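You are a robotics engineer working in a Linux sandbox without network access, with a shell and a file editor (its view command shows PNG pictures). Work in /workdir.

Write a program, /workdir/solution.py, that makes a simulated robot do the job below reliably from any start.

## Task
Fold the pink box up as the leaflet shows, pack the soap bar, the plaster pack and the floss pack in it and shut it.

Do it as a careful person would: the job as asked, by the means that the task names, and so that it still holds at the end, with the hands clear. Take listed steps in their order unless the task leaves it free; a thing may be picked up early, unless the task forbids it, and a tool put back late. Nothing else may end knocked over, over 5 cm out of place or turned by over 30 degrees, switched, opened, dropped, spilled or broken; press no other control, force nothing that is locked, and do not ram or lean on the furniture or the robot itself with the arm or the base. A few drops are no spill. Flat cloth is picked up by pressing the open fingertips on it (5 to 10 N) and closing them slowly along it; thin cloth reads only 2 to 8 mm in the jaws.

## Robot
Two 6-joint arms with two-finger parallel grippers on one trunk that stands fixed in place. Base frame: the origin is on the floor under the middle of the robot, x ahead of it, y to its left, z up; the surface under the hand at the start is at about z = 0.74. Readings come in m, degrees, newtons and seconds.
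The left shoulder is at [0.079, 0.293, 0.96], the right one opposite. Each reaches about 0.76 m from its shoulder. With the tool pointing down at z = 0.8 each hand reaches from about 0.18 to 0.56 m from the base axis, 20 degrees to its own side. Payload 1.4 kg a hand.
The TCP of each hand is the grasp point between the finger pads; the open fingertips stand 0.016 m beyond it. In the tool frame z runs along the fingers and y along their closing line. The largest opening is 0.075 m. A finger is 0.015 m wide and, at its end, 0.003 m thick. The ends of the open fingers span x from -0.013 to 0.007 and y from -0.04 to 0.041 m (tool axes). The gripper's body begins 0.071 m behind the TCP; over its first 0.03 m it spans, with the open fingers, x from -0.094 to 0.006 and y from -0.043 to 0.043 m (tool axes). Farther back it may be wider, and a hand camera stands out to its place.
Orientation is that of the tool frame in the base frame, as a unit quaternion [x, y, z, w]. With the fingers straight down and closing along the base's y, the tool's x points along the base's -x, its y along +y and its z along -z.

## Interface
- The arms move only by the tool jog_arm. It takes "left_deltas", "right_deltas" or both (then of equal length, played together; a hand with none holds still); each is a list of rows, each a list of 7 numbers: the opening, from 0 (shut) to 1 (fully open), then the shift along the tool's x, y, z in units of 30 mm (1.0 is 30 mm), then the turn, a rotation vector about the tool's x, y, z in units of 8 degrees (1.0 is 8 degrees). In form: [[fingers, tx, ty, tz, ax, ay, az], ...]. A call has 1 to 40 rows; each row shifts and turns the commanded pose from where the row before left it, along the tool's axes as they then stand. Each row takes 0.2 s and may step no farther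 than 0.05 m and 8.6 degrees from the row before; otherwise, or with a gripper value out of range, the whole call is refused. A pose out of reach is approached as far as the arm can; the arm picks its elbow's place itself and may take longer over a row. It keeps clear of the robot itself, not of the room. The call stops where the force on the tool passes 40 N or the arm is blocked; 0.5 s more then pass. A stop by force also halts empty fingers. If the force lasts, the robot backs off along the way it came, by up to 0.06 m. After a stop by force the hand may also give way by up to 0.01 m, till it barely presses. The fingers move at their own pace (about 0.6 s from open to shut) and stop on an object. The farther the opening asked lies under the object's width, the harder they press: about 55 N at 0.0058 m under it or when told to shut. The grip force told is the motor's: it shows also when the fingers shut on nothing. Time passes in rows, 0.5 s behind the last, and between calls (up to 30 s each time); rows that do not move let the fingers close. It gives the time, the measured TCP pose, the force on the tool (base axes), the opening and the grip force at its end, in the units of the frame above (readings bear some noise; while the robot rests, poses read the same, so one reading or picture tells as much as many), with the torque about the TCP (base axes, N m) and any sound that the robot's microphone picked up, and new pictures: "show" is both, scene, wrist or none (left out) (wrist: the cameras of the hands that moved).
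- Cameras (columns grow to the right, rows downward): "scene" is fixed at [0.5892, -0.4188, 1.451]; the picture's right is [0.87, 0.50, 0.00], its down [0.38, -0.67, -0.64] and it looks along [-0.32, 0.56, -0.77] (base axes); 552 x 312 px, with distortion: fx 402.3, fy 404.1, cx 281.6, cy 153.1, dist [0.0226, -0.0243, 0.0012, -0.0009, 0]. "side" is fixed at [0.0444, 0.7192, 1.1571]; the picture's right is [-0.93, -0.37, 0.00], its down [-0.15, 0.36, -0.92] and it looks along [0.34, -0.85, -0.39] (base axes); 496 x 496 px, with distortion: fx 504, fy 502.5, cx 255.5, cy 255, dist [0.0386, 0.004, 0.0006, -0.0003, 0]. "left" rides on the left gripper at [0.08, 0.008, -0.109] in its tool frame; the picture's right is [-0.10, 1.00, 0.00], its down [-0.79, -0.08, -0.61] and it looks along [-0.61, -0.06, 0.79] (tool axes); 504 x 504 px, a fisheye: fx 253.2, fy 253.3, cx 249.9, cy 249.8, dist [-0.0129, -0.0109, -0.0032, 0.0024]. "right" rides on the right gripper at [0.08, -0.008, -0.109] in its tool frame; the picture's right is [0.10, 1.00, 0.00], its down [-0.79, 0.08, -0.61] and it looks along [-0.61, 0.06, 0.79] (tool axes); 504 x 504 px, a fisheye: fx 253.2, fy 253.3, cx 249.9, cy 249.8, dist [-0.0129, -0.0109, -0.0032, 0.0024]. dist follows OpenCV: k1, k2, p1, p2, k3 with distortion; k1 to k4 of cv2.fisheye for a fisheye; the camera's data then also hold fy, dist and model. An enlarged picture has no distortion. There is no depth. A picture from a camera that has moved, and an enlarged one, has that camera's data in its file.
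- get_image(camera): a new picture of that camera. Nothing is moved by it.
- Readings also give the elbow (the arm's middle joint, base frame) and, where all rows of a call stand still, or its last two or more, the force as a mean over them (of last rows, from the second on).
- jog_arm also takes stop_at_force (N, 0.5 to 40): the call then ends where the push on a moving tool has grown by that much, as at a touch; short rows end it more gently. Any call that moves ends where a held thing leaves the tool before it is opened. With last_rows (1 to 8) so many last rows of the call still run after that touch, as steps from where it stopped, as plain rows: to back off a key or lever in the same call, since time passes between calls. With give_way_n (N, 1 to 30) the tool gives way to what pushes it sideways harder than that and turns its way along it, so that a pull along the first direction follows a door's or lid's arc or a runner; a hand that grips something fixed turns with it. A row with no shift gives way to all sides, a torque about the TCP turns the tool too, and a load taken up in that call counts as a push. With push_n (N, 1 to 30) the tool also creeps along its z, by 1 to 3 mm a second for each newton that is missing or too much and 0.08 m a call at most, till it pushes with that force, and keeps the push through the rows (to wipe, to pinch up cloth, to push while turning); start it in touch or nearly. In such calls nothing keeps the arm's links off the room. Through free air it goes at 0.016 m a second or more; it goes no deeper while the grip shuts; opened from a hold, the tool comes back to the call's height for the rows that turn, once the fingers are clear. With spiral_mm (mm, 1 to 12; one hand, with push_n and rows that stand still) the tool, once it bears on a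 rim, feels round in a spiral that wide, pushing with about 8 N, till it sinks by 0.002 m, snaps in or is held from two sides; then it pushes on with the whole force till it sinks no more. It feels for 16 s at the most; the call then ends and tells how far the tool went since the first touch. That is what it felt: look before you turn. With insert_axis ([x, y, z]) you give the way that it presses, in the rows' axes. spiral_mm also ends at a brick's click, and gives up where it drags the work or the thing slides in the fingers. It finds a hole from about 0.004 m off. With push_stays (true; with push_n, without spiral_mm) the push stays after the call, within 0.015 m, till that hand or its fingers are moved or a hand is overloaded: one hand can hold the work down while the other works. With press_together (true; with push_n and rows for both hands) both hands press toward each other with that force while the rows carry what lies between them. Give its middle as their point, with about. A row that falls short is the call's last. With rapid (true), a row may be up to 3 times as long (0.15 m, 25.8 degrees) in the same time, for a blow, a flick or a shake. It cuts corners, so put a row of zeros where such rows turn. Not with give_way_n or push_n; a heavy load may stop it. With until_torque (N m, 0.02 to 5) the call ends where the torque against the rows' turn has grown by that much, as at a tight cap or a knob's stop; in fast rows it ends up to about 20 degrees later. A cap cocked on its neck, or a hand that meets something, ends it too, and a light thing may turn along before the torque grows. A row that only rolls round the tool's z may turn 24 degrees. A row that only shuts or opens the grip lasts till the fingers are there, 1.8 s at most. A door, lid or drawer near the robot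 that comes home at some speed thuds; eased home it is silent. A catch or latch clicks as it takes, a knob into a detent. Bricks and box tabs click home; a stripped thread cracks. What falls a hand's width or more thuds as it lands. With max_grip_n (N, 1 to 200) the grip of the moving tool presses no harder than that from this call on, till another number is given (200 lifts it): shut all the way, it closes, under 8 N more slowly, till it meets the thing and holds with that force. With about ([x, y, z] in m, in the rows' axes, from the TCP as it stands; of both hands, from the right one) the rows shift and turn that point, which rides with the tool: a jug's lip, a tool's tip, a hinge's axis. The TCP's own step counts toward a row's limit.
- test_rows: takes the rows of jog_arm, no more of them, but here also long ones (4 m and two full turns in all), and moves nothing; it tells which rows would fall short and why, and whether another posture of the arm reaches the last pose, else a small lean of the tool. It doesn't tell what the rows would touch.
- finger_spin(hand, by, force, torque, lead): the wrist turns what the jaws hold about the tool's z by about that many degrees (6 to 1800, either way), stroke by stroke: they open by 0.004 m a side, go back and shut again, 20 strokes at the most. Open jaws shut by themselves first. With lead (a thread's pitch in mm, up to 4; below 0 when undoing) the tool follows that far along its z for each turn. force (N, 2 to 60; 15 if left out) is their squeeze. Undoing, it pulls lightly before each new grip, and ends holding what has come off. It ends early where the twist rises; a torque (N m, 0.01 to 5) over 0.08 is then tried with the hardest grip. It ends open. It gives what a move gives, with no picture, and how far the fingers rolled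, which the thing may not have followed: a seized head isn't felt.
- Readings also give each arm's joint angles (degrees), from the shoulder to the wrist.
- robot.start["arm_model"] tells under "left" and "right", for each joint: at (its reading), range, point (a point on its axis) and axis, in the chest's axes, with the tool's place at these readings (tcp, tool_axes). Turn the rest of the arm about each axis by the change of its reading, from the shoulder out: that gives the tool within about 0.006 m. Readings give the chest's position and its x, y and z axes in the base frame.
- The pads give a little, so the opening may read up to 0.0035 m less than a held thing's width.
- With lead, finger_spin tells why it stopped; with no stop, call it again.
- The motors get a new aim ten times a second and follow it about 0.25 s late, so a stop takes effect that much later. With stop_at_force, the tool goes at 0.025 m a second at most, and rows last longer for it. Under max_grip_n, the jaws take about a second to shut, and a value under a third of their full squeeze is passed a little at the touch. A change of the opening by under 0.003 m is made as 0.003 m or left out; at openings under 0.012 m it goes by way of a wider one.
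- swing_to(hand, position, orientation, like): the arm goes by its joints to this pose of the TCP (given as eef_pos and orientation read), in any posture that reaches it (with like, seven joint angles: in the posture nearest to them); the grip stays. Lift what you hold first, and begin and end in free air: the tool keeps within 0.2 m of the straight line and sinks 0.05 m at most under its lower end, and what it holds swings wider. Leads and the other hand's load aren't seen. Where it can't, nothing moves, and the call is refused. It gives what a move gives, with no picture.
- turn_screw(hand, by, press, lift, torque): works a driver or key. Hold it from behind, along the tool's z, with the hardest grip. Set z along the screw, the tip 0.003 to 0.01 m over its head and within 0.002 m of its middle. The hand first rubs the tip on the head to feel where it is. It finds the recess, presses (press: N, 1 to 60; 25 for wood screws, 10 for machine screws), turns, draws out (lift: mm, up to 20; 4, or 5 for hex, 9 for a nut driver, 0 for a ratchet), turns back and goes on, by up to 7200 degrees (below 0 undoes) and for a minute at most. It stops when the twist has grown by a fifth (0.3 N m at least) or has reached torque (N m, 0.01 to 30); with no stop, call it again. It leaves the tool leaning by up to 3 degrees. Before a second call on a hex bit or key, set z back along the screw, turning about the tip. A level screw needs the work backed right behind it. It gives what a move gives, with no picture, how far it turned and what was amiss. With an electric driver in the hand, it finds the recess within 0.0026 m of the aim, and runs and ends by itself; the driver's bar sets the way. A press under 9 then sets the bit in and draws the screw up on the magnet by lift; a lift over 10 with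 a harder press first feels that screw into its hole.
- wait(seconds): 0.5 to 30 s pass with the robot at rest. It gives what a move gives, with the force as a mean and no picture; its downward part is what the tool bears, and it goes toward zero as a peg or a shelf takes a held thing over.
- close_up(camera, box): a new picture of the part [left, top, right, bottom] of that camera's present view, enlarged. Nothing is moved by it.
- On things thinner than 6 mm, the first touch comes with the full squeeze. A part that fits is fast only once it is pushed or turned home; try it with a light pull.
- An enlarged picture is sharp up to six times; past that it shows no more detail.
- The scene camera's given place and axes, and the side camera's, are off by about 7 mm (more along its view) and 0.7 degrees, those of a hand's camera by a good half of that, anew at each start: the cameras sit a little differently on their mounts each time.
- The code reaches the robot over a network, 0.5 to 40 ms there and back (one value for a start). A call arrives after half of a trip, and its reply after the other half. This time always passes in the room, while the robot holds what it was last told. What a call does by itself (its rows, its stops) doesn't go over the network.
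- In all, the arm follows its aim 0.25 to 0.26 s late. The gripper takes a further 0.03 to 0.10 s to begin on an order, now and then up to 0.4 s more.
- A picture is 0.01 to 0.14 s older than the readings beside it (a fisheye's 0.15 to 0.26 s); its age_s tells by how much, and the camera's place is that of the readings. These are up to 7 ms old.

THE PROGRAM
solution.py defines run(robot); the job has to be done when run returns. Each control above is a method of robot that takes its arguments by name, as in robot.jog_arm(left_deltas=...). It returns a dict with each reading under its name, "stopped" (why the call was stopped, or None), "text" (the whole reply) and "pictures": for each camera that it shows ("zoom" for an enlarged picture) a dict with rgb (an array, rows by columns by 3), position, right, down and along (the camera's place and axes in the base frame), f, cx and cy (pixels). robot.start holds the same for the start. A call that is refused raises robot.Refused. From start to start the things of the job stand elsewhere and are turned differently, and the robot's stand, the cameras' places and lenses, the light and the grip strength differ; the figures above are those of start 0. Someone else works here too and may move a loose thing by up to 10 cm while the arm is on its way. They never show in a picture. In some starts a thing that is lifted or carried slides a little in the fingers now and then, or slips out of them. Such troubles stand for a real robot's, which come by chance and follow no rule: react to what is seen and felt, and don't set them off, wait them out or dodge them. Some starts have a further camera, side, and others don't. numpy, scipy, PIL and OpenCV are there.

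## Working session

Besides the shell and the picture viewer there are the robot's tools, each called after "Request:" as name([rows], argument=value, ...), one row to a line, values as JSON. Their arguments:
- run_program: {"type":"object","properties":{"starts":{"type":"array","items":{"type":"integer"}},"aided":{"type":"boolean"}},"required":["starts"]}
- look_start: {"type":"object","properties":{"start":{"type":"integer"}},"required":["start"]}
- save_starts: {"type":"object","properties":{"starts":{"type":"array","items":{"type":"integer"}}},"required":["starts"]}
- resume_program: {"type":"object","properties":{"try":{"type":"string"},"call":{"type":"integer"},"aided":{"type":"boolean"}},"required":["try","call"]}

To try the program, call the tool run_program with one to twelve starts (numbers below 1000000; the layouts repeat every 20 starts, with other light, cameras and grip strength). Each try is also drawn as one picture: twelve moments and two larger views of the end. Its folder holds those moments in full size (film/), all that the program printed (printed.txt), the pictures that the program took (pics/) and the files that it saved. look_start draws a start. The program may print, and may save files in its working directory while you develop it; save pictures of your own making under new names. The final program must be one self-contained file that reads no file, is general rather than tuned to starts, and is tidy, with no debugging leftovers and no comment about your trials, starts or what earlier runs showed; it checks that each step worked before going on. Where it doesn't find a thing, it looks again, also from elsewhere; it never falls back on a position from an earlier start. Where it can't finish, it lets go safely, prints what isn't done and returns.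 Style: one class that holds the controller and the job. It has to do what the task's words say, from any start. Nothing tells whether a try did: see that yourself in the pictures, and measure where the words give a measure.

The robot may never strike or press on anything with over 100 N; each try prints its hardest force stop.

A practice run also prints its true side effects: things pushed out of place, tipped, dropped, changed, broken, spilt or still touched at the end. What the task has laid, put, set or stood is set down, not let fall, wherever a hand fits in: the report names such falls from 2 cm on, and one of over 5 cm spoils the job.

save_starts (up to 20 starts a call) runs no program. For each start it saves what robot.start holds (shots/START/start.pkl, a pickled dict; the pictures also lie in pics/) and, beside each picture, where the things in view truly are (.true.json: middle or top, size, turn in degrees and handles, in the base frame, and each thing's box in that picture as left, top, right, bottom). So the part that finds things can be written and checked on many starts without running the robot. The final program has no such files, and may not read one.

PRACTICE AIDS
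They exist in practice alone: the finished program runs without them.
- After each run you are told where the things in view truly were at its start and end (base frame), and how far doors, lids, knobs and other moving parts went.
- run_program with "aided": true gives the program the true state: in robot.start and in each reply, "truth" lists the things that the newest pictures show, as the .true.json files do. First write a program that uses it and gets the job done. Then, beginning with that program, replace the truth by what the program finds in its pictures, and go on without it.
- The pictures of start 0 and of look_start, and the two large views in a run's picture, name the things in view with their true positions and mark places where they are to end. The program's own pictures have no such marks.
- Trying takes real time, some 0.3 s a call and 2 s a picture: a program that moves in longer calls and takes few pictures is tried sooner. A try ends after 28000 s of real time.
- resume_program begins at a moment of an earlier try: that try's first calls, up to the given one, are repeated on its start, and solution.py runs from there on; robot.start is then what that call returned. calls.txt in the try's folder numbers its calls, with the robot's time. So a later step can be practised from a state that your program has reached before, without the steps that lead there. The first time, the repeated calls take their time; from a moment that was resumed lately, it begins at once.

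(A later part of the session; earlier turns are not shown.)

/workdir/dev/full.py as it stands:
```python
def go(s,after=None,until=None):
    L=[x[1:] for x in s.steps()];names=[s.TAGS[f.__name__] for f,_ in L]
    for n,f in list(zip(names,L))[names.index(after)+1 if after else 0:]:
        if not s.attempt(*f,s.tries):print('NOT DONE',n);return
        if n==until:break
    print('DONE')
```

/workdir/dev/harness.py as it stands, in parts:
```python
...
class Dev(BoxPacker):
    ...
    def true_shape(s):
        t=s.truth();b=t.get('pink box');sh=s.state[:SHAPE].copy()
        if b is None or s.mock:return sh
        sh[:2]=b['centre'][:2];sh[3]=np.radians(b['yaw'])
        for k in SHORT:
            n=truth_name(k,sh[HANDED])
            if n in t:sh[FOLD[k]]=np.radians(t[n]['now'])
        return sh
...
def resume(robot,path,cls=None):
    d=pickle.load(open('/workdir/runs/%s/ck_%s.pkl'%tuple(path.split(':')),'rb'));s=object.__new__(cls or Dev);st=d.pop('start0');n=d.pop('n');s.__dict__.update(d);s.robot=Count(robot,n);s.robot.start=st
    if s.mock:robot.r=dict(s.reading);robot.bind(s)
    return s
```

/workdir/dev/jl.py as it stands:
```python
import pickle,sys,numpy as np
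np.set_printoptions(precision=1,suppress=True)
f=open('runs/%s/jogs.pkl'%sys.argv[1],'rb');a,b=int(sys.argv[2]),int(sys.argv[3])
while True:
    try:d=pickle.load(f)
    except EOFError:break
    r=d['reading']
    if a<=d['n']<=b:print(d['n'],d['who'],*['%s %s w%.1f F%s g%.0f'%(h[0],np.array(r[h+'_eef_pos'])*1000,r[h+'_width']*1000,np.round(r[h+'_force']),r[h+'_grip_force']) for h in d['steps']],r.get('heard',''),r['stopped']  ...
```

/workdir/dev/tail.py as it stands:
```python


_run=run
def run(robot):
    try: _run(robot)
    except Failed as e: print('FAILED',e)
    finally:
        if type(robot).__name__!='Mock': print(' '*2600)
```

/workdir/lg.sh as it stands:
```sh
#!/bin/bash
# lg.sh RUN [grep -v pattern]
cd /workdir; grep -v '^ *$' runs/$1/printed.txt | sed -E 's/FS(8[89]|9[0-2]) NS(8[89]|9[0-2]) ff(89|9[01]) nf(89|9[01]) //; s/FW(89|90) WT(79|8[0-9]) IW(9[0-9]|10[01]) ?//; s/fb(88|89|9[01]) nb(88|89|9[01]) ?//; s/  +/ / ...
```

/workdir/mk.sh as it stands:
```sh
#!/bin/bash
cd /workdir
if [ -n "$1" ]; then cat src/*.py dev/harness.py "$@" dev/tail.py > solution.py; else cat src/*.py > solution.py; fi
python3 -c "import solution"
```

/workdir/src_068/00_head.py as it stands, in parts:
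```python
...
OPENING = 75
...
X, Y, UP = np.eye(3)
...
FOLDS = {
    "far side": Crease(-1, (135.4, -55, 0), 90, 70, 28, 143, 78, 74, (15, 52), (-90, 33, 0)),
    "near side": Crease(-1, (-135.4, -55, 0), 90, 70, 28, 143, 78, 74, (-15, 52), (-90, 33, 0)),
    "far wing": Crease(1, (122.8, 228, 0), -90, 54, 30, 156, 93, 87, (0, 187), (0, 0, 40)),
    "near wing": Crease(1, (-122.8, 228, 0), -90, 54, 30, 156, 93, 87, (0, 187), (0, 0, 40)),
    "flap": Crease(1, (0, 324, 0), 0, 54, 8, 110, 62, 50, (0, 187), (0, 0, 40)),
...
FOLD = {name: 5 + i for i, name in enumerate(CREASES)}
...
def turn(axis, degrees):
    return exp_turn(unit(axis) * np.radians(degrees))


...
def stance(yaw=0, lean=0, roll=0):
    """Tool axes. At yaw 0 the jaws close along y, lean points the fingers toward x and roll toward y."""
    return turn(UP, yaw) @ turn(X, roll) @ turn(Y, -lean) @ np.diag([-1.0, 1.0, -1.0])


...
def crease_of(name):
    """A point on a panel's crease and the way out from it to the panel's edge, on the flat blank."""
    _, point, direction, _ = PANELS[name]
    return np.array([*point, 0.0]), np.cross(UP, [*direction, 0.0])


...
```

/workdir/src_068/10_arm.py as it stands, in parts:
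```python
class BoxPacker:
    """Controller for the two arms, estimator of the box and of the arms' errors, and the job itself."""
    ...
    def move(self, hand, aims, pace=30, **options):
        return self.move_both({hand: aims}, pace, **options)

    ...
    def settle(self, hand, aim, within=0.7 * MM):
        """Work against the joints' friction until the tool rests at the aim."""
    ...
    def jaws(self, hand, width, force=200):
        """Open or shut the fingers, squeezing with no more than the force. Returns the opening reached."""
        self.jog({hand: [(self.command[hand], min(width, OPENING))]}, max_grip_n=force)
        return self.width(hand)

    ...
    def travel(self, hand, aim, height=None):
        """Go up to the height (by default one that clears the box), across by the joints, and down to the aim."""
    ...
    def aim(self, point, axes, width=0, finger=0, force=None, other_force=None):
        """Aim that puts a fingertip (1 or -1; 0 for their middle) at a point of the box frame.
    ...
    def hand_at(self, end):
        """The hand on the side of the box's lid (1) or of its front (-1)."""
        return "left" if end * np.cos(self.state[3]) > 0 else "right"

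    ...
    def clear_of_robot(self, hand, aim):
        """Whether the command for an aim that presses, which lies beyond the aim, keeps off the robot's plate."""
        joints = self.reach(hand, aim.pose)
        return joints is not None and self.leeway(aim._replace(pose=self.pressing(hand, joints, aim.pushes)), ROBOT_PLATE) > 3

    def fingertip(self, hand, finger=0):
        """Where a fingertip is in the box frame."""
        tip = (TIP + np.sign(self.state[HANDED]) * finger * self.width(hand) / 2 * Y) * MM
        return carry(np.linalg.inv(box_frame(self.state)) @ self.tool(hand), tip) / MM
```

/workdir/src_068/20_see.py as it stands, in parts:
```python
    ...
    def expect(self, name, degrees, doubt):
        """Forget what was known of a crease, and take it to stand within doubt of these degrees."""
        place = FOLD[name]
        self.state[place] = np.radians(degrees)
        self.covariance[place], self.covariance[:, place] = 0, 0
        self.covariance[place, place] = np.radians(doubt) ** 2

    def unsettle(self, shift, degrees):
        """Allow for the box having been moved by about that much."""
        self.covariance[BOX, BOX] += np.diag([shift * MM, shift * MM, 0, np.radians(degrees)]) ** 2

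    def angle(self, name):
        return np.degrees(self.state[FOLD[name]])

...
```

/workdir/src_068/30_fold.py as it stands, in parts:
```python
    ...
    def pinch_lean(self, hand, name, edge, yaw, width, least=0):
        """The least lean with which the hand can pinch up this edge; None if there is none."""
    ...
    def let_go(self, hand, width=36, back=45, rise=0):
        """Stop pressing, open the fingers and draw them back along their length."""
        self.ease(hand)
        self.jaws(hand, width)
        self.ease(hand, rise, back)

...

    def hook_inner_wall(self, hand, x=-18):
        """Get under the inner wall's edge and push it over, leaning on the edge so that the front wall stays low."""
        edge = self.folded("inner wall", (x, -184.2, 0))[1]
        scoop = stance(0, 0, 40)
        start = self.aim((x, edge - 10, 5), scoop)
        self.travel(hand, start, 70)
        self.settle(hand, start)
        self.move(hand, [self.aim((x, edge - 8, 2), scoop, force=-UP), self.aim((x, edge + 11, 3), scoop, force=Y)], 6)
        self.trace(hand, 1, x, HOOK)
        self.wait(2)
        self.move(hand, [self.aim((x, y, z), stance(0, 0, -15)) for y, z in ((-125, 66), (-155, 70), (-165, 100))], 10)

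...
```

```bash
cd /workdir && cat > dev/p1.py <<'E'
def say(s,tag,*hands):
    sh=s.true_shape();a=np.degrees(sh[FOLD[NAME]])
    if s.on:print('%s w%.0f F%.0f a%.0f%s;'%(tag[:1],s.width(s.hh),s.reading[s.hh+'_force'][2],a,' STOP' if s.reading.get('stopped') else ''),end=' ')
Dev.say=say
def wait(s,t):
    BoxPacker.wait(s,t)
    if t>0.6:s.say('~')
Dev.wait=wait
def pinch(self,S,rolls,width=70,pace=10,land=20):
    name=NAME;fold=FOLDS[name];hand=self.hh=self.hand_at(fold.end);edge=np.array(fold.edge);yaw=fold.yaw;self.on=False
    outward = crease_of(name)[1]
    outer, beyond = round(outward @ turn(UP, yaw) @ Y), edge + 4 * outward
    inside, lean = beyond - width * outward + 3 * UP, self.pinch_lean(hand, name, edge, yaw, width, 0)
    level = stance(yaw, lean, -outer * 2.8)
    self.travel(hand, self.aim(beyond + 14 * UP, level, width, outer));self.look(hand)
    poised = self.aim(beyond + 7 * UP, level, width, outer)
    self.move(hand, [poised]);self.settle(hand, poised)
    for down in [slant * X - UP for slant in (0, 0.15, 0.3, 0.4)]:
        landed = self.aim(inside, level, width, -outer, land * down, -6 * UP)
        if self.clear_of_robot(hand, landed):break
    print('\nS',S,rolls,'lean',lean,end=': ');self.on=True
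    if self.move(hand, [self.aim(beyond, level, width, outer, -3 * UP), landed], 6):
        width = self.jaws(hand, 2, S)
        inside = np.r_[self.fingertip(hand, -outer)[:2], 3]
        for roll, force, seconds in rolls:
            rolled = self.aim(inside, stance(yaw, lean, outer * roll), width, -outer, force * down, 4 * UP)
            if hand not in self.adrift and self.width(hand) > 25 and self.move(hand, [rolled._replace(width=2)], pace) and seconds:
                self.wait(seconds)
    self.on=False
    self.let_go(hand, self.width(hand) + 14, 0, 40)
    self.expect(name, self.angle(name) + 8, 10);self.unsettle(3, 1)
    self.travel(hand, self.aim(edge + 55 * UP, stance(yaw, 22), OPENING, outer), 50);self.look(hand)
    print('=> %.1f'%np.degrees(self.true_shape()[FOLD[name]]),end='')
def start(robot,p):
    s=resume(robot,p);s.verbose=2;s.on=False;lk=s.look
    def look(*a):
        s.verbose=0;r=lk(*a);s.verbose=2;return r
    s.look=look;return s
E
cat > dev/a1.py <<'E'
NAME='far side'
def run(robot):
    s=start(robot,'068_start57:cal')
    for k in range(3):pinch(s,11,((11,24,2.5),(21,24,2),(29,22,1.5)))
E
./mk.sh dev/full.py dev/p1.py dev/a1.py
```

```text
(no output)
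```

Request:
resume_program(try="068_start57", call=56, aided=true)

```text
start 57: the program ran to its end; ended at 164 s after 51 calls; force stops 0; side effects: none; picture: runs/069_start57/film.png
truly, at the start (base frame, m): pink box middle [0.322, -0.004, 0.741], turned 10.0 degrees; soap bar middle [0.502, 0.074, 0.75], turned -99.0 degrees; pink box inside top [0.322, -0.002, 0.743], turned 10.0 degrees; plaster pack middle [0.51, -0.026, 0.749], turned -94.0 degrees; floss pack middle [0.47, -0.231, 0.749], turned -68.0 degrees; pink box inner wall middle [0.349, -0.163, 0.741], turned to 0.0 degrees (shut 90.0, open 0.0); pink box back wall middle [0.304, 0.101, 0.741], turned to -0.0 degrees (shut 90.0, open 0.0); pink box wall top middle [0.345, -0.136, 0.741], turned to -0.0 degrees (shut 90.0, open 0.0); pink box front wall middle [0.34, -0.109, 0.741], turned to -0.0 degrees (shut 90.0, open 0.0); pink box lid middle [0.287, 0.2, 0.741], turned to 0.0 degrees (shut 90.0, open 0.0); pink box right back ear middle [0.413, 0.119, 0.741], turned to 0.0 degrees (shut 90.0, open 0.0); pink box right lid wing middle [0.386, 0.221, 0.741], turned to 0.0 degrees (shut 90.0, open 0.0); pink box right front ear middle [0.45, -0.091, 0.741], turned to -0.0 degrees (shut 90.0, open 0.0); pink box left back ear middle [0.195, 0.081, 0.741], turned to 0.0 degrees (shut 90.0, open 0.0); pink box left lid wing middle [0.187, 0.186, 0.741], turned to 0.0 degrees (shut 90.0, open 0.0); pink box left front ear middle [0.231, -0.129, 0.741], turned to -0.0 degrees (shut 90.0, open 0.0)
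truly, at the end (base frame, m): pink box middle [0.338, -0.002, 0.741], turned 11.0 degrees; soap bar middle [0.502, 0.074, 0.75], turned -99.0 degrees; pink box inside top [0.338, 0.0, 0.743], turned 11.0 degrees; plaster pack middle [0.512, -0.026, 0.749], turned -93.0 degrees; floss pack middle [0.47, -0.231, 0.749], turned -68.0 degrees; pink box right front ear middle [0.468, -0.085, 0.742], turned to 0.0 degrees (shut 90.0, open 0.0); pink box right side middle [0.447, 0.02, 0.742], turned to 0.6 degrees (shut 90.0, open 0.0); pink box front wall middle [0.359, -0.106, 0.742], turned to 0.0 degrees (shut 90.0, open 0.0); pink box wall top middle [0.365, -0.134, 0.742], turned to -0.0 degrees (shut 90.0, open 0.0); pink box inner wall middle [0.37, -0.16, 0.742], turned to -0.0 degrees (shut 90.0, open 0.0); pink box right back ear middle [0.426, 0.124, 0.742], turned to 0.0 degrees (shut 90.0, open 0.0); pink box back wall middle [0.317, 0.102, 0.742], turned to 0.0 degrees (shut 90.0, open 0.0); box leaflet middle [0.648, -0.05, 0.873], turned -90.0 degrees; pink box left front ear middle [0.251, -0.129, 0.742], turned to 0.0 degrees (shut 90.0, open 0.0); pink box left side middle [0.229, -0.024, 0.742], turned to 0.0 degrees (shut 90.0, open 0.0); pink box lid flap middle [0.278, 0.296, 0.741], turned to 0.0 degrees (shut 90.0, open 0.0)
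truly, parts that move: pink box inner wall turns from 90 (shut) to 0 (open) degrees: 0 at the start, 0 to 0 on the way, -0 at the end; pink box back wall turns from 90 (shut) to 0 (open) degrees: -0 at the start, -0 to -0 on the way, 0 at the end; pink box wall top turns from 90 (shut) to 0 (open) degrees: -0 at the start, -0 to -0 on the way, -0 at the end; pink box front wall turns from 90 (shut) to 0 (open) degrees: -0 at the start, -0 to -0 on the way, 0 at the end; pink box lid turns from 90 (shut) to 0 (open) degrees: 0 at the start, 0 to 0 on the way, 0 at the end; pink box right back ear turns from 90 (shut) to 0 (open) degrees: 0 at the start, 0 to 0 on the way, 0 at the end; pink box right lid wing turns from 90 (shut) to 0 (open) degrees: 0 at the start, 0 to 0 on the way, 0 at the end; pink box right front ear turns from 90 (shut) to 0 (open) degrees: -0 at the start, -0 to -0 on the way, 0 at the end
```

```bash
cd /workdir && cat runs/$(ls runs | tail -1)/printed.txt | sed 's/  */ /g' | cut -c1-400
```

```text
S 11 ((11, 24, 2.5), (21, 24, 2), (29, 22, 1.5)) lean 0: p w69 F27 a-0; j w64 F27 a0; p w49 F20 a0; ~ w2 F21 a0; => 0.1
S 11 ((11, 24, 2.5), (21, 24, 2), (29, 22, 1.5)) lean 0: p w69 F26 a0; j w64 F26 a0; p w52 F20 a0; ~ w2 F20 a0; => 0.0
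S 11 ((11, 24, 2.5), (21, 24, 2), (29, 22, 1.5)) lean 0: p w69 F26 a0; j w65 F26 a0; p w44 F20 a1; ~ w2 F20 a1; => 0.6 
```

```bash
cd /workdir && cat > dev/a1.py <<'E'
NAME='far side'
def run(robot):
    s=start(robot,'068_start57:cal')
    R=[(r,24,0) for r in (-2,0,2,4,6,8,10,12,15,18,21,25)]
    pinch(s,17,R);pinch(s,24,R);pinch(s,24,R,62)
E
./mk.sh dev/full.py dev/p1.py dev/a1.py
```

```text
(no output)
```

Request:
resume_program(try="068_start57", call=56, aided=true)

```text
start 57: the program ran to its end; ended at 189 s after 84 calls; force stops 0; side effects: none; picture: runs/070_start57/film.png
truly, at the start (base frame, m): pink box middle [0.322, -0.004, 0.741], turned 10.0 degrees; soap bar middle [0.502, 0.074, 0.75], turned -99.0 degrees; pink box inside top [0.322, -0.002, 0.743], turned 10.0 degrees; plaster pack middle [0.51, -0.026, 0.749], turned -94.0 degrees; floss pack middle [0.47, -0.231, 0.749], turned -68.0 degrees; pink box inner wall middle [0.349, -0.163, 0.741], turned to 0.0 degrees (shut 90.0, open 0.0); pink box back wall middle [0.304, 0.101, 0.741], turned to -0.0 degrees (shut 90.0, open 0.0); pink box wall top middle [0.345, -0.136, 0.741], turned to -0.0 degrees (shut 90.0, open 0.0); pink box front wall middle [0.34, -0.109, 0.741], turned to -0.0 degrees (shut 90.0, open 0.0); pink box lid middle [0.287, 0.2, 0.741], turned to 0.0 degrees (shut 90.0, open 0.0); pink box right back ear middle [0.413, 0.119, 0.741], turned to 0.0 degrees (shut 90.0, open 0.0); pink box right lid wing middle [0.386, 0.221, 0.741], turned to 0.0 degrees (shut 90.0, open 0.0); pink box right front ear middle [0.45, -0.091, 0.741], turned to -0.0 degrees (shut 90.0, open 0.0); pink box left back ear middle [0.195, 0.081, 0.741],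 turned to 0.0 degrees (shut 90.0, open 0.0); pink box left lid wing middle [0.187, 0.186, 0.741], turned to 0.0 degrees (shut 90.0, open 0.0); pink box left front ear middle [0.231, -0.129, 0.741], turned to -0.0 degrees (shut 90.0, open 0.0)
truly, at the end (base frame, m): pink box middle [0.32, -0.001, 0.742], turned 10.0 degrees; soap bar middle [0.502, 0.074, 0.75], turned -99.0 degrees; pink box inside top [0.32, 0.0, 0.743], turned 10.0 degrees; plaster pack middle [0.51, -0.026, 0.749], turned -94.0 degrees; floss pack middle [0.47, -0.231, 0.749], turned -68.0 degrees; pink box right front ear middle [0.446, -0.089, 0.752], turned to -0.0 degrees (shut 90.0, open 0.0); pink box right side middle [0.427, 0.017, 0.752], turned to 26.4 degrees (shut 90.0, open 0.0); pink box front wall middle [0.339, -0.106, 0.742], turned to 0.0 degrees (shut 90.0, open 0.0); pink box wall top middle [0.343, -0.134, 0.742], turned to -0.0 degrees (shut 90.0, open 0.0); pink box inner wall middle [0.348, -0.161, 0.742], turned to -0.0 degrees (shut 90.0, open 0.0); pink box right back ear middle [0.409, 0.121, 0.752], turned to 0.0 degrees (shut 90.0, open 0.0); pink box back wall middle [0.302, 0.103, 0.741], turned to -0.0 degrees (shut 90.0, open 0.0); box leaflet middle [0.648, -0.05, 0.873], turned -90.0 degrees; pink box left front ear middle [0.229, -0.126, 0.742], turned to 0.0 degrees (shut 90.0, open 0.0); pink box left side middle [0.211, -0.021, 0.742], turned to 0.3 degrees (shut 90.0, open 0.0); pink box lid flap middle [0.268, 0.298, 0.741], turned to 0.0 degrees (shut 90.0, open 0.0)
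truly, parts that move: pink box inner wall turns from 90 (shut) to 0 (open) degrees: 0 at the start, 0 to 0 on the way, -0 at the end; pink box back wall turns from 90 (shut) to 0 (open) degrees: -0 at the start, -0 to -0 on the way, -0 at the end; pink box wall top turns from 90 (shut) to 0 (open) degrees: -0 at the start, -0 to -0 on the way, -0 at the end; pink box front wall turns from 90 (shut) to 0 (open) degrees: -0 at the start, -0 to -0 on the way, 0 at the end; pink box lid turns from 90 (shut) to 0 (open) degrees: 0 at the start, 0 to 0 on the way, 0 at the end; pink box right back ear turns from 90 (shut) to 0 (open) degrees: 0 at the start, 0 to 0 on the way, 0 at the end; pink box right lid wing turns from 90 (shut) to 0 (open) degrees: 0 at the start, 0 to 0 on the way, 0 at the end; pink box right front ear turns from 90 (shut) to 0 (open) degrees: -0 at the start, -0 to -0 on the way, -0 at the end
```

```bash
cd /workdir && cat runs/$(ls runs | tail -1)/printed.txt | sed 's/  */ /g; s/\[(.*)\]//' | cut -c1-500
```

```text
S 17  lean 0: p w69 F27 a0; j w62 F27 a0; p w62 F21 a1; p w62 F20 a3; p w62 F21 a6; p w62 F20 a8; p w62 F22 a11; p w62 F21 a13; p w62 F21 a16; p w61 F21 a18; p w51 F18 a4; p w34 F19 a4; p w20 F19 a4; => 4.5
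S 24  lean 0: p w69 F27 a4; j w63 F26 a5; p w49 F20 a8; p w46 F21 a12; p w45 F20 a14; p w45 F21 a16; p w45 F20 a18; p w45 F21 a20; p w45 F20 a22; p w45 F20 a24; p w45 F19 a26; p w45 F19 a30; p w45 F18 a32; p w45 F19 a37; => 14.8
S 24  lean 0: p w62 F26 a15; j w54 F26 a15; p w46 F19 a18; p w45 F20 a20; p w45 F20 a22; p w45 F21 a24; p w44 F20 a26; p w44 F20 a28; p w44 F21 a30; p w44 F20 a32; p w44 F20 a35; p w44 F21 a38; p w44 F20 a41; p w43 F20 a45; => 26.4 
```

```bash
cd /workdir && python3 - <<'E'
s=open('dev/p1.py').read()
s=s.replace("for roll, force, seconds in rolls:","for roll, force, seconds, S2 in rolls:").replace("[rolled._replace(width=2)], pace)","[rolled._replace(width=2)], pace, max_grip_n=S2)")
s=s.replace("print('\\nS',S,rolls,'lean',lean,end=': ')","print('\\nS',S,width,'lean',lean,end=': ')")
open('dev/p1.py','w').write(s)
E
cat > dev/a1.py <<'E'
NAME='far side'
def run(robot):
    s=start(robot,'068_start57:cal')
    R=[(4,24,0,19),(10,24,1,28),(20,22,1.5,28),(32,20,2,28)]
    pinch(s,19,R,64);pinch(s,19,R,64)
E
./mk.sh dev/full.py dev/p1.py dev/a1.py
```

```text
(no output)
```

Request:
resume_program(try="068_start57", call=56, aided=true)

```text
start 57: the program ran to its end; ended at 134 s after 36 calls; force stops 0; side effects: none; picture: runs/071_start57/film.png
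truly, at the start (base frame, m): pink box middle [0.322, -0.004, 0.741], turned 10.0 degrees; soap bar middle [0.502, 0.074, 0.75], turned -99.0 degrees; pink box inside top [0.322, -0.002, 0.743], turned 10.0 degrees; plaster pack middle [0.51, -0.026, 0.749], turned -94.0 degrees; floss pack middle [0.47, -0.231, 0.749], turned -68.0 degrees; pink box inner wall middle [0.349, -0.163, 0.741], turned to 0.0 degrees (shut 90.0, open 0.0); pink box back wall middle [0.304, 0.101, 0.741], turned to -0.0 degrees (shut 90.0, open 0.0); pink box wall top middle [0.345, -0.136, 0.741], turned to -0.0 degrees (shut 90.0, open 0.0); pink box front wall middle [0.34, -0.109, 0.741], turned to -0.0 degrees (shut 90.0, open 0.0); pink box lid middle [0.287, 0.2, 0.741], turned to 0.0 degrees (shut 90.0, open 0.0); pink box right back ear middle [0.413, 0.119, 0.741], turned to 0.0 degrees (shut 90.0, open 0.0); pink box right lid wing middle [0.386, 0.221, 0.741], turned to 0.0 degrees (shut 90.0, open 0.0); pink box right front ear middle [0.45, -0.091, 0.741], turned to -0.0 degrees (shut 90.0, open 0.0); pink box left back ear middle [0.195, 0.081, 0.741], turned to 0.0 degrees (shut 90.0, open 0.0); pink box left lid wing middle [0.187, 0.186, 0.741], turned to 0.0 degrees (shut 90.0, open 0.0); pink box left front ear middle [0.231, -0.129, 0.741], turned to -0.0 degrees (shut 90.0, open 0.0)
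truly, at the end (base frame, m): pink box middle [0.326, -0.003, 0.742], turned 10.0 degrees; soap bar middle [0.502, 0.074, 0.75], turned -99.0 degrees; pink box inside top [0.326, -0.002, 0.743], turned 10.0 degrees; plaster pack middle [0.51, -0.026, 0.749], turned -94.0 degrees; floss pack middle [0.47, -0.231, 0.749], turned -68.0 degrees; pink box right front ear middle [0.454, -0.09, 0.742], turned to 0.0 degrees (shut 90.0, open 0.0); pink box right side middle [0.436, 0.016, 0.742], turned to 0.5 degrees (shut 90.0, open 0.0); pink box front wall middle [0.345, -0.108, 0.742], turned to 0.3 degrees (shut 90.0, open 0.0); pink box wall top middle [0.35, -0.135, 0.742], turned to -0.0 degrees (shut 90.0, open 0.0); pink box inner wall middle [0.355, -0.163, 0.742], turned to -0.0 degrees (shut 90.0, open 0.0); pink box right back ear middle [0.417, 0.12, 0.742], turned to 0.0 degrees (shut 90.0, open 0.0); pink box back wall middle [0.308, 0.101, 0.741], turned to -0.0 degrees (shut 90.0, open 0.0); box leaflet middle [0.648, -0.05, 0.873], turned -90.0 degrees; pink box left front ear middle [0.236, -0.129, 0.742], turned to 0.0 degrees (shut 90.0, open 0.0); pink box left side middle [0.217, -0.023, 0.742], turned to 0.0 degrees (shut 90.0, open 0.0); pink box lid flap middle [0.274, 0.296, 0.742], turned to 0.0 degrees (shut 90.0, open 0.0)
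truly, parts that move: pink box inner wall turns from 90 (shut) to 0 (open) degrees: 0 at the start, 0 to 0 on the way, -0 at the end; pink box back wall turns from 90 (shut) to 0 (open) degrees: -0 at the start, -0 to -0 on the way, -0 at the end; pink box wall top turns from 90 (shut) to 0 (open) degrees: -0 at the start, -0 to -0 on the way, -0 at the end; pink box front wall turns from 90 (shut) to 0 (open) degrees: -0 at the start, -0 to 0.3 on the way, 0.3 at the end; pink box lid turns from 90 (shut) to 0 (open) degrees: 0 at the start, 0 to 0 on the way, 0 at the end; pink box right back ear turns from 90 (shut) to 0 (open) degrees: 0 at the start, 0 to 0 on the way, 0 at the end; pink box right lid wing turns from 90 (shut) to 0 (open) degrees: 0 at the start, 0 to 0 on the way, 0 at the end; pink box right front ear turns from 90 (shut) to 0 (open) degrees: -0 at the start, -0 to -0 on the way, 0 at the end
```

```bash
cd /workdir && cat runs/$(ls runs | tail -1)/printed.txt | sed 's/  */ /g' | cut -c1-500; W=170 ./lg.sh 068_start40 | sed -n '/CKPT ears/,$p' | grep -v 'look #' | sed 's/stopped in row.*hand): //' | cut -c1-150 | head -40
```

```text
S 19 64 lean 0: p w64 F28 a0; j w60 F27 a-0; p w59 F20 a8; p w40 F20 a0; ~ w3 F21 a0; => 0.0
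S 19 64 lean 0: p w63 F25 a0; j w60 F26 a-0; p w60 F21 a8; p w40 F20 a0; ~ w6 F19 a0; => 0.5 
507.4 #319 CKPT ears: box(360 -33 0.0 t0) FS80 NS81 ff94 nf96 fb95 nb90
 shift to [360. -30. 2.]
526.7 #334 shifted: box(358 -34 1.0 t0) FS80 NS80 ff94 nf96 fb95 nb90
 shift to [360. -30. 2.]
548.2 #350 shifted: box(356 -34 1.0 t0) FS80 NS80 ff94 nf96 fb95 nb90
650.2 #404 let_go: R[14.1 -158.9 23.9] w31.0 g6 F[1 0 1] box(356 -37 1.0 t0) FS80 NS80 ff94 nf96 fb95 nb90 WT9 IW48 the held thing left the
718.1 #454 roll_front: R[-58.8 -68.4 9.5] w41.0 g28 F[0 2 0] box(366 -40 1.0 t1) FS86 NS92 ff89 nf94 fb94 nb90 FW87 WT9 IW119 the held thin
795.7 #513 MISHAP Failed ['fold_front', 'lock_front']: box(393 -44 3.0 t16) FS85 NS85 ff86 nf86 fb94 nb70 FW66 IW112 BW7
Mishap: the inner wall's tabs do not click into the base.
 find_box #533 err[7.1 17.2 0. ] 0.5 FS-69 NS-9 ff+6 nf+9 nb+20 FW-48 WT+73 IW-91 BW-7
 shift to [360. -30. 2.]
829.7 #533 MISHAP Failed ['fold_front', 'make_room', 'shift_box', 'shift_box', 'grip_wall', 'travel', 'raised', 'leaning']: box(397 -28 2.0 t6) FS85 N
Mishap: the right arm cannot reach [0.639, -0.018, 0.862].
 find_box #549 err[-0.7 17.3 0. ] -1.4 FS-75 NS-6 ff+6 nf+9 nb+20 FW-39 WT+74 IW-94 BW-7
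 shift to [360. -30. 2.]
857.0 #549 MISHAP Failed ['fold_front', 'make_room', 'shift_box', 'shift_box', 'grip_wall', 'travel', 'raised', 'leaning']: box(397 -28 2.0 t6) FS85 N
Mishap: the right arm cannot reach [0.684, -0.025, 0.862].
 find_box #565 err[-0.3 15. 0. ] -0.2 FS-81 NS-9 ff+6 nf+9 nb+20 FW-30 WT+79 IW-89 BW-7
 shift to [360. -30. 2.]
885.1 #565 MISHAP Failed ['fold_front', 'make_room', 'shift_box', 'shift_box', 'grip_wall', 'travel', 'raised', 'leaning']: box(397 -28 2.0 t6) FS85 N
Mishap: the right arm cannot reach [0.932, -0.014, 0.861].
NOT DONE front
```

```bash
cd /workdir && sed -i 's/, pace, max_grip_n=S2)/, pace)/; s/for roll, force, seconds, S2 in rolls/for roll, force, seconds in rolls/' dev/p1.py && cat > dev/a1.py <<'E'
NAME='far side'
def run(robot):
    s=start(robot,'068_start57:cal')
    R=[(3,25,0),(7,25,0),(11,24,1.5),(16,24,0),(21,22,1.5),(31,20,2)]
    pinch(s,25,R,66);pinch(s,25,R,66)
E
./mk.sh dev/full.py dev/p1.py dev/a1.py
```

```text
(no output)
```

Request:
resume_program(try="068_start57", call=56, aided=true)

```text
start 57: the program ran to its end; ended at 136 s after 35 calls; force stops 1, the hardest at 40 N; side effects: none; picture: runs/072_start57/film.png
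truly, at the start (base frame, m): pink box middle [0.322, -0.004, 0.741], turned 10.0 degrees; soap bar middle [0.502, 0.074, 0.75], turned -99.0 degrees; pink box inside top [0.322, -0.002, 0.743], turned 10.0 degrees; plaster pack middle [0.51, -0.026, 0.749], turned -94.0 degrees; floss pack middle [0.47, -0.231, 0.749], turned -68.0 degrees; pink box inner wall middle [0.349, -0.163, 0.741], turned to 0.0 degrees (shut 90.0, open 0.0); pink box back wall middle [0.304, 0.101, 0.741], turned to -0.0 degrees (shut 90.0, open 0.0); pink box wall top middle [0.345, -0.136, 0.741], turned to -0.0 degrees (shut 90.0, open 0.0); pink box front wall middle [0.34, -0.109, 0.741], turned to -0.0 degrees (shut 90.0, open 0.0); pink box lid middle [0.287, 0.2, 0.741], turned to 0.0 degrees (shut 90.0, open 0.0); pink box right back ear middle [0.413, 0.119, 0.741], turned to 0.0 degrees (shut 90.0, open 0.0); pink box right lid wing middle [0.386, 0.221, 0.741], turned to 0.0 degrees (shut 90.0, open 0.0); pink box right front ear middle [0.45, -0.091, 0.741], turned to -0.0 degrees (shut 90.0, open 0.0); pink box left back ear middle [0.195, 0.081, 0.741], turned to 0.0 degrees (shut 90.0, open 0.0); pink box left lid wing middle [0.187, 0.186, 0.741], turned to 0.0 degrees (shut 90.0, open 0.0); pink box left front ear middle [0.231, -0.129, 0.741], turned to -0.0 degrees (shut 90.0, open 0.0)
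truly, at the end (base frame, m): pink box middle [0.319, -0.003, 0.742], turned 9.0 degrees; soap bar middle [0.502, 0.074, 0.75], turned -99.0 degrees; pink box inside top [0.319, -0.001, 0.743], turned 9.0 degrees; plaster pack middle [0.513, -0.026, 0.749], turned -94.0 degrees; floss pack middle [0.47, -0.231, 0.749], turned -68.0 degrees; pink box right front ear middle [0.446, -0.091, 0.742], turned to 0.0 degrees (shut 90.0, open 0.0); pink box right side middle [0.429, 0.015, 0.742], turned to 0.0 degrees (shut 90.0, open 0.0); pink box front wall middle [0.336, -0.108, 0.742], turned to 0.1 degrees (shut 90.0, open 0.0); pink box wall top middle [0.34, -0.135, 0.742], turned to -0.0 degrees (shut 90.0, open 0.0); pink box inner wall middle [0.345, -0.162, 0.742], turned to -0.0 degrees (shut 90.0, open 0.0); pink box right back ear middle [0.412, 0.119, 0.742], turned to 0.0 degrees (shut 90.0, open 0.0); pink box back wall middle [0.302, 0.102, 0.741], turned to -0.0 degrees (shut 90.0, open 0.0); box leaflet middle [0.648, -0.05, 0.873], turned -90.0 degrees; pink box left front ear middle [0.227, -0.126, 0.742], turned to 0.1 degrees (shut 90.0, open 0.0); pink box left side middle [0.209, -0.02, 0.742], turned to 0.0 degrees (shut 90.0, open 0.0); pink box lid flap middle [0.271, 0.297, 0.742], turned to 0.0 degrees (shut 90.0, open 0.0)
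truly, parts that move: pink box inner wall turns from 90 (shut) to 0 (open) degrees: 0 at the start, 0 to 0 on the way, -0 at the end; pink box back wall turns from 90 (shut) to 0 (open) degrees: -0 at the start, -0 to -0 on the way, -0 at the end; pink box wall top turns from 90 (shut) to 0 (open) degrees: -0 at the start, -0 to -0 on the way, -0 at the end; pink box front wall turns from 90 (shut) to 0 (open) degrees: -0 at the start, -0 to 0.2 on the way, 0.1 at the end; pink box lid turns from 90 (shut) to 0 (open) degrees: 0 at the start, 0 to 0 on the way, 0 at the end; pink box right back ear turns from 90 (shut) to 0 (open) degrees: 0 at the start, 0 to 0 on the way, 0 at the end; pink box right lid wing turns from 90 (shut) to 0 (open) degrees: 0 at the start, 0 to 0 on the way, 0 at the end; pink box right front ear turns from 90 (shut) to 0 (open) degrees: -0 at the start, -0 to -0 on the way, 0 at the end
```

```bash
cd /workdir && cat runs/$(ls runs | tail -1)/printed.txt | sed 's/  */ /g' | cut -c1-500; python3 dev/jl.py 068_start40 405 478 | grep -v ' hold_upright\| grip_wall' | awk '{$1=$1};1' | cut -c1-75 | sed 's/hook_inner_wall/hook/; s/roll_front/roll/' | paste - - | head -36
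```

```text
S 25 66 lean 0: p w66 F28 a-0; j w61 F27 a0; p w28 F20 a1; p w11 F20 a1; => 0.6
S 25 66 lean 0: p w65 F27 a1; j w57 F26 a0; p w60 F2 a1 STOP; => 0.0 
405 jaws r [ 372. -192.4 778. ] w55.8 F[-1. -1. -0.] g0	406 let_go r [ 370.8 -193.3 811.9] w55.8 F[-1. 1. 0.] g0
407 regain r [ 370.9 -192.7 810. ] w55.8 F[-1. -1. 1.] g0	409 start_fold r [ 371. -185.9 805.1] w74.9 F[-0. 0. -0.] g0
412 regain l [292.4 355.5 980.7] w36.4 F[-0. 0. -0.] g0	419 jaws l [274. 5.9 781. ] w2.5 F[0. 0. 1.] g34
421 hook r [ 348.6 -233.7 761.9] w0.0 F[-2. 1. 1.] g42	422 hook r [ 347.8 -233.5 760.7] w0.0 F[1. 0. 0.] g42
423 hook r [ 346.7 -215.7 758.6] w0.0 F[ 1. -3. -1.] g43	424 hook r [ 346.5 -208.9 780.8] w0.0 F[ 0. -1. -2.] g43
425 hook r [ 345. -202. 794.] w0.0 F[-1. -1. -1.] g42	426 hook r [ 344.3 -197.3 804.5] w0.0 F[-2. -2. -2.] g43
427 hook r [ 344.2 -188.1 815.5] w0.0 F[ 0. -2. -0.] g43	428 hook r [ 344.2 -174.3 828.5] w0.0 F[-0. -2. -0.] g42
429 hook r [ 344.7 -165.6 829.9] w0.0 F[-4. -5. 2.] g42	430 hook r [ 345.7 -149.1 827. ] w0.0 F[-3. -3. 3.] g42
431 hook r [ 345.7 -144.4 823.9] w0.0 F[-3. -3. 2.] g42	432 hook r [ 345.6 -141.1 822.3] w0.0 F[-1. -4. 2.] g42
433 hook r [ 345.8 -137.9 820.2] w0.0 F[ 0. -4. 2.] g43	434 hook r [ 346.9 -134.3 818.1] w0.0 F[-1. -3. 2.] g43
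436 hook r [ 345. -202.6 857.3] w0.0 F[-0. -0. -1.] g43	437 roll r [ 311.6 -195.9 794.8] w74.9 F[0. 0. 0.] g0
438 roll r [ 309.8 -176.7 787.3] w74.9 F[1. 1. 0.] g0	439 roll r [ 308.7 -164. 789.8] w74.9 F[-0. -0. 1.] g0
440 roll r [ 308.5 -153.9 790. ] w74.9 F[ 0. -0. -1.] g0	441 roll r [ 308.6 -150.4 794.2] w74.9 F[ 1. -1. -0.] g0
442 roll r [ 308.9 -146.4 801. ] w74.9 F[-1. -2. -2.] g1	443 roll r [ 309.4 -144.4 803.4] w74.9 F[-1. -5. -2.] g0
444 roll r [ 309. -142.1 806.5] w74.9 F[ 0. -4. -0.] g1	445 roll r [ 309.1 -136.9 811.8] w74.9 F[ 1. -4. -3.] g1
446 roll r [ 309.2 -129.7 816.3] w74.9 F[-2. -4. -1.] g1	447 roll r [ 309. -124.5 816.9] w74.9 F[ 1. -3. -1.] g0
448 roll r [ 308.7 -118.9 817.4] w74.9 F[ 1. -3. -1.] g1	449 roll r [ 308.3 -115.6 817.1] w74.9 F[ 1. -3. 0.] g0
450 roll r [ 308.3 -110.9 816.2] w74.9 F[ 1. -4. 1.] g1	451 roll r [ 302.8 -108.7 792.9] w38.9 F[-1. -0. 4.] g0
452 roll r [ 303.2 -108. 787.9] w39.2 F[-2. -1. 10.] g1	453 roll r [ 304.4 -110.9 778.7] w39.2 F[ 0. 0. 12.] g1
454 roll r [ 304.8 -111.1 770.3] w41.0 F[ 0. 2. -0.] g28 stopped in r	455 roll r [ 313.5 -117. 779.9] w39.6 F[-2. -2. -6.] g48
456 roll r [ 314.3 -116.6 782. ] w39.2 F[-2. -1. -4.] g45	457 roll r [ 314.8 -116.4 782.9] w38.2 F[-2. -1. -6.] g52
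458 roll r [ 314.9 -116.3 783.2] w38.2 F[-3. 0. -4.] g51	459 let_go l [285. -1.8 791.8] w2.2 F[1. 1. 3.] g33
460 jaws l [279.8 4.1 788.2] w36.4 F[ 0. -0. 0.] g0	461 let_go l [276.7 35.4 819.6] w36.4 F[ 0. -1. 0.] g0
462 jaws r [ 307.5 -105.1 790.9] w37.8 F[ 0. 0. -0.] g50	463 insist r [ 309.6 -108.5 796.5] w37.4 F[-5. 0. 15.] g48
464 jaws r [ 309.7 -108.6 796.5] w37.4 F[-4. 2. 16.] g48	465 insist r [ 306.3 -111.7 791.4] w37.4 F[-6. 3. 29.] g47
466 insist r [ 306.3 -112.5 790.6] w37.4 F[-6. 3. 34.] g46	467 insist r [ 310.5 -111.8 794.7] w37.4 F[-4. 2. 16.] g46
468 jaws r [ 310.5 -112. 794.7] w37.1 F[-4. 3. 15.] g46	469 insist r [ 310.7 -111.7 795. ] w37.1 F[-3. 1. 15.] g46
470 jaws r [ 310.7 -111.8 795. ] w37.1 F[-3. 2. 15.] g45	471 insist r [ 307.9 -113.7 790.2] w37.1 F[-6. 1. 28.] g45
472 insist r [ 307.6 -114. 789.9] w37.1 F[-6. 3. 34.] g46	473 insist r [ 311.8 -113.1 793.6] w37.1 F[-4. 2. 16.] g46
474 jaws r [ 312. -113.1 793.6] w37.1 F[-4. 2. 14.] g45	475 insist r [ 312.1 -112.9 794. ] w37.1 F[-4. 0. 15.] g45
476 jaws r [ 312.2 -112.9 794. ] w37.1 F[-2. 1. 15.] g46	477 insist r [ 309.5 -114.5 789.2] w37.1 F[-4. 3. 29.] g45
478 insist r [ 309. -114.8 788.3] w37.1 F[-6. 2. 33.] g45	
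```

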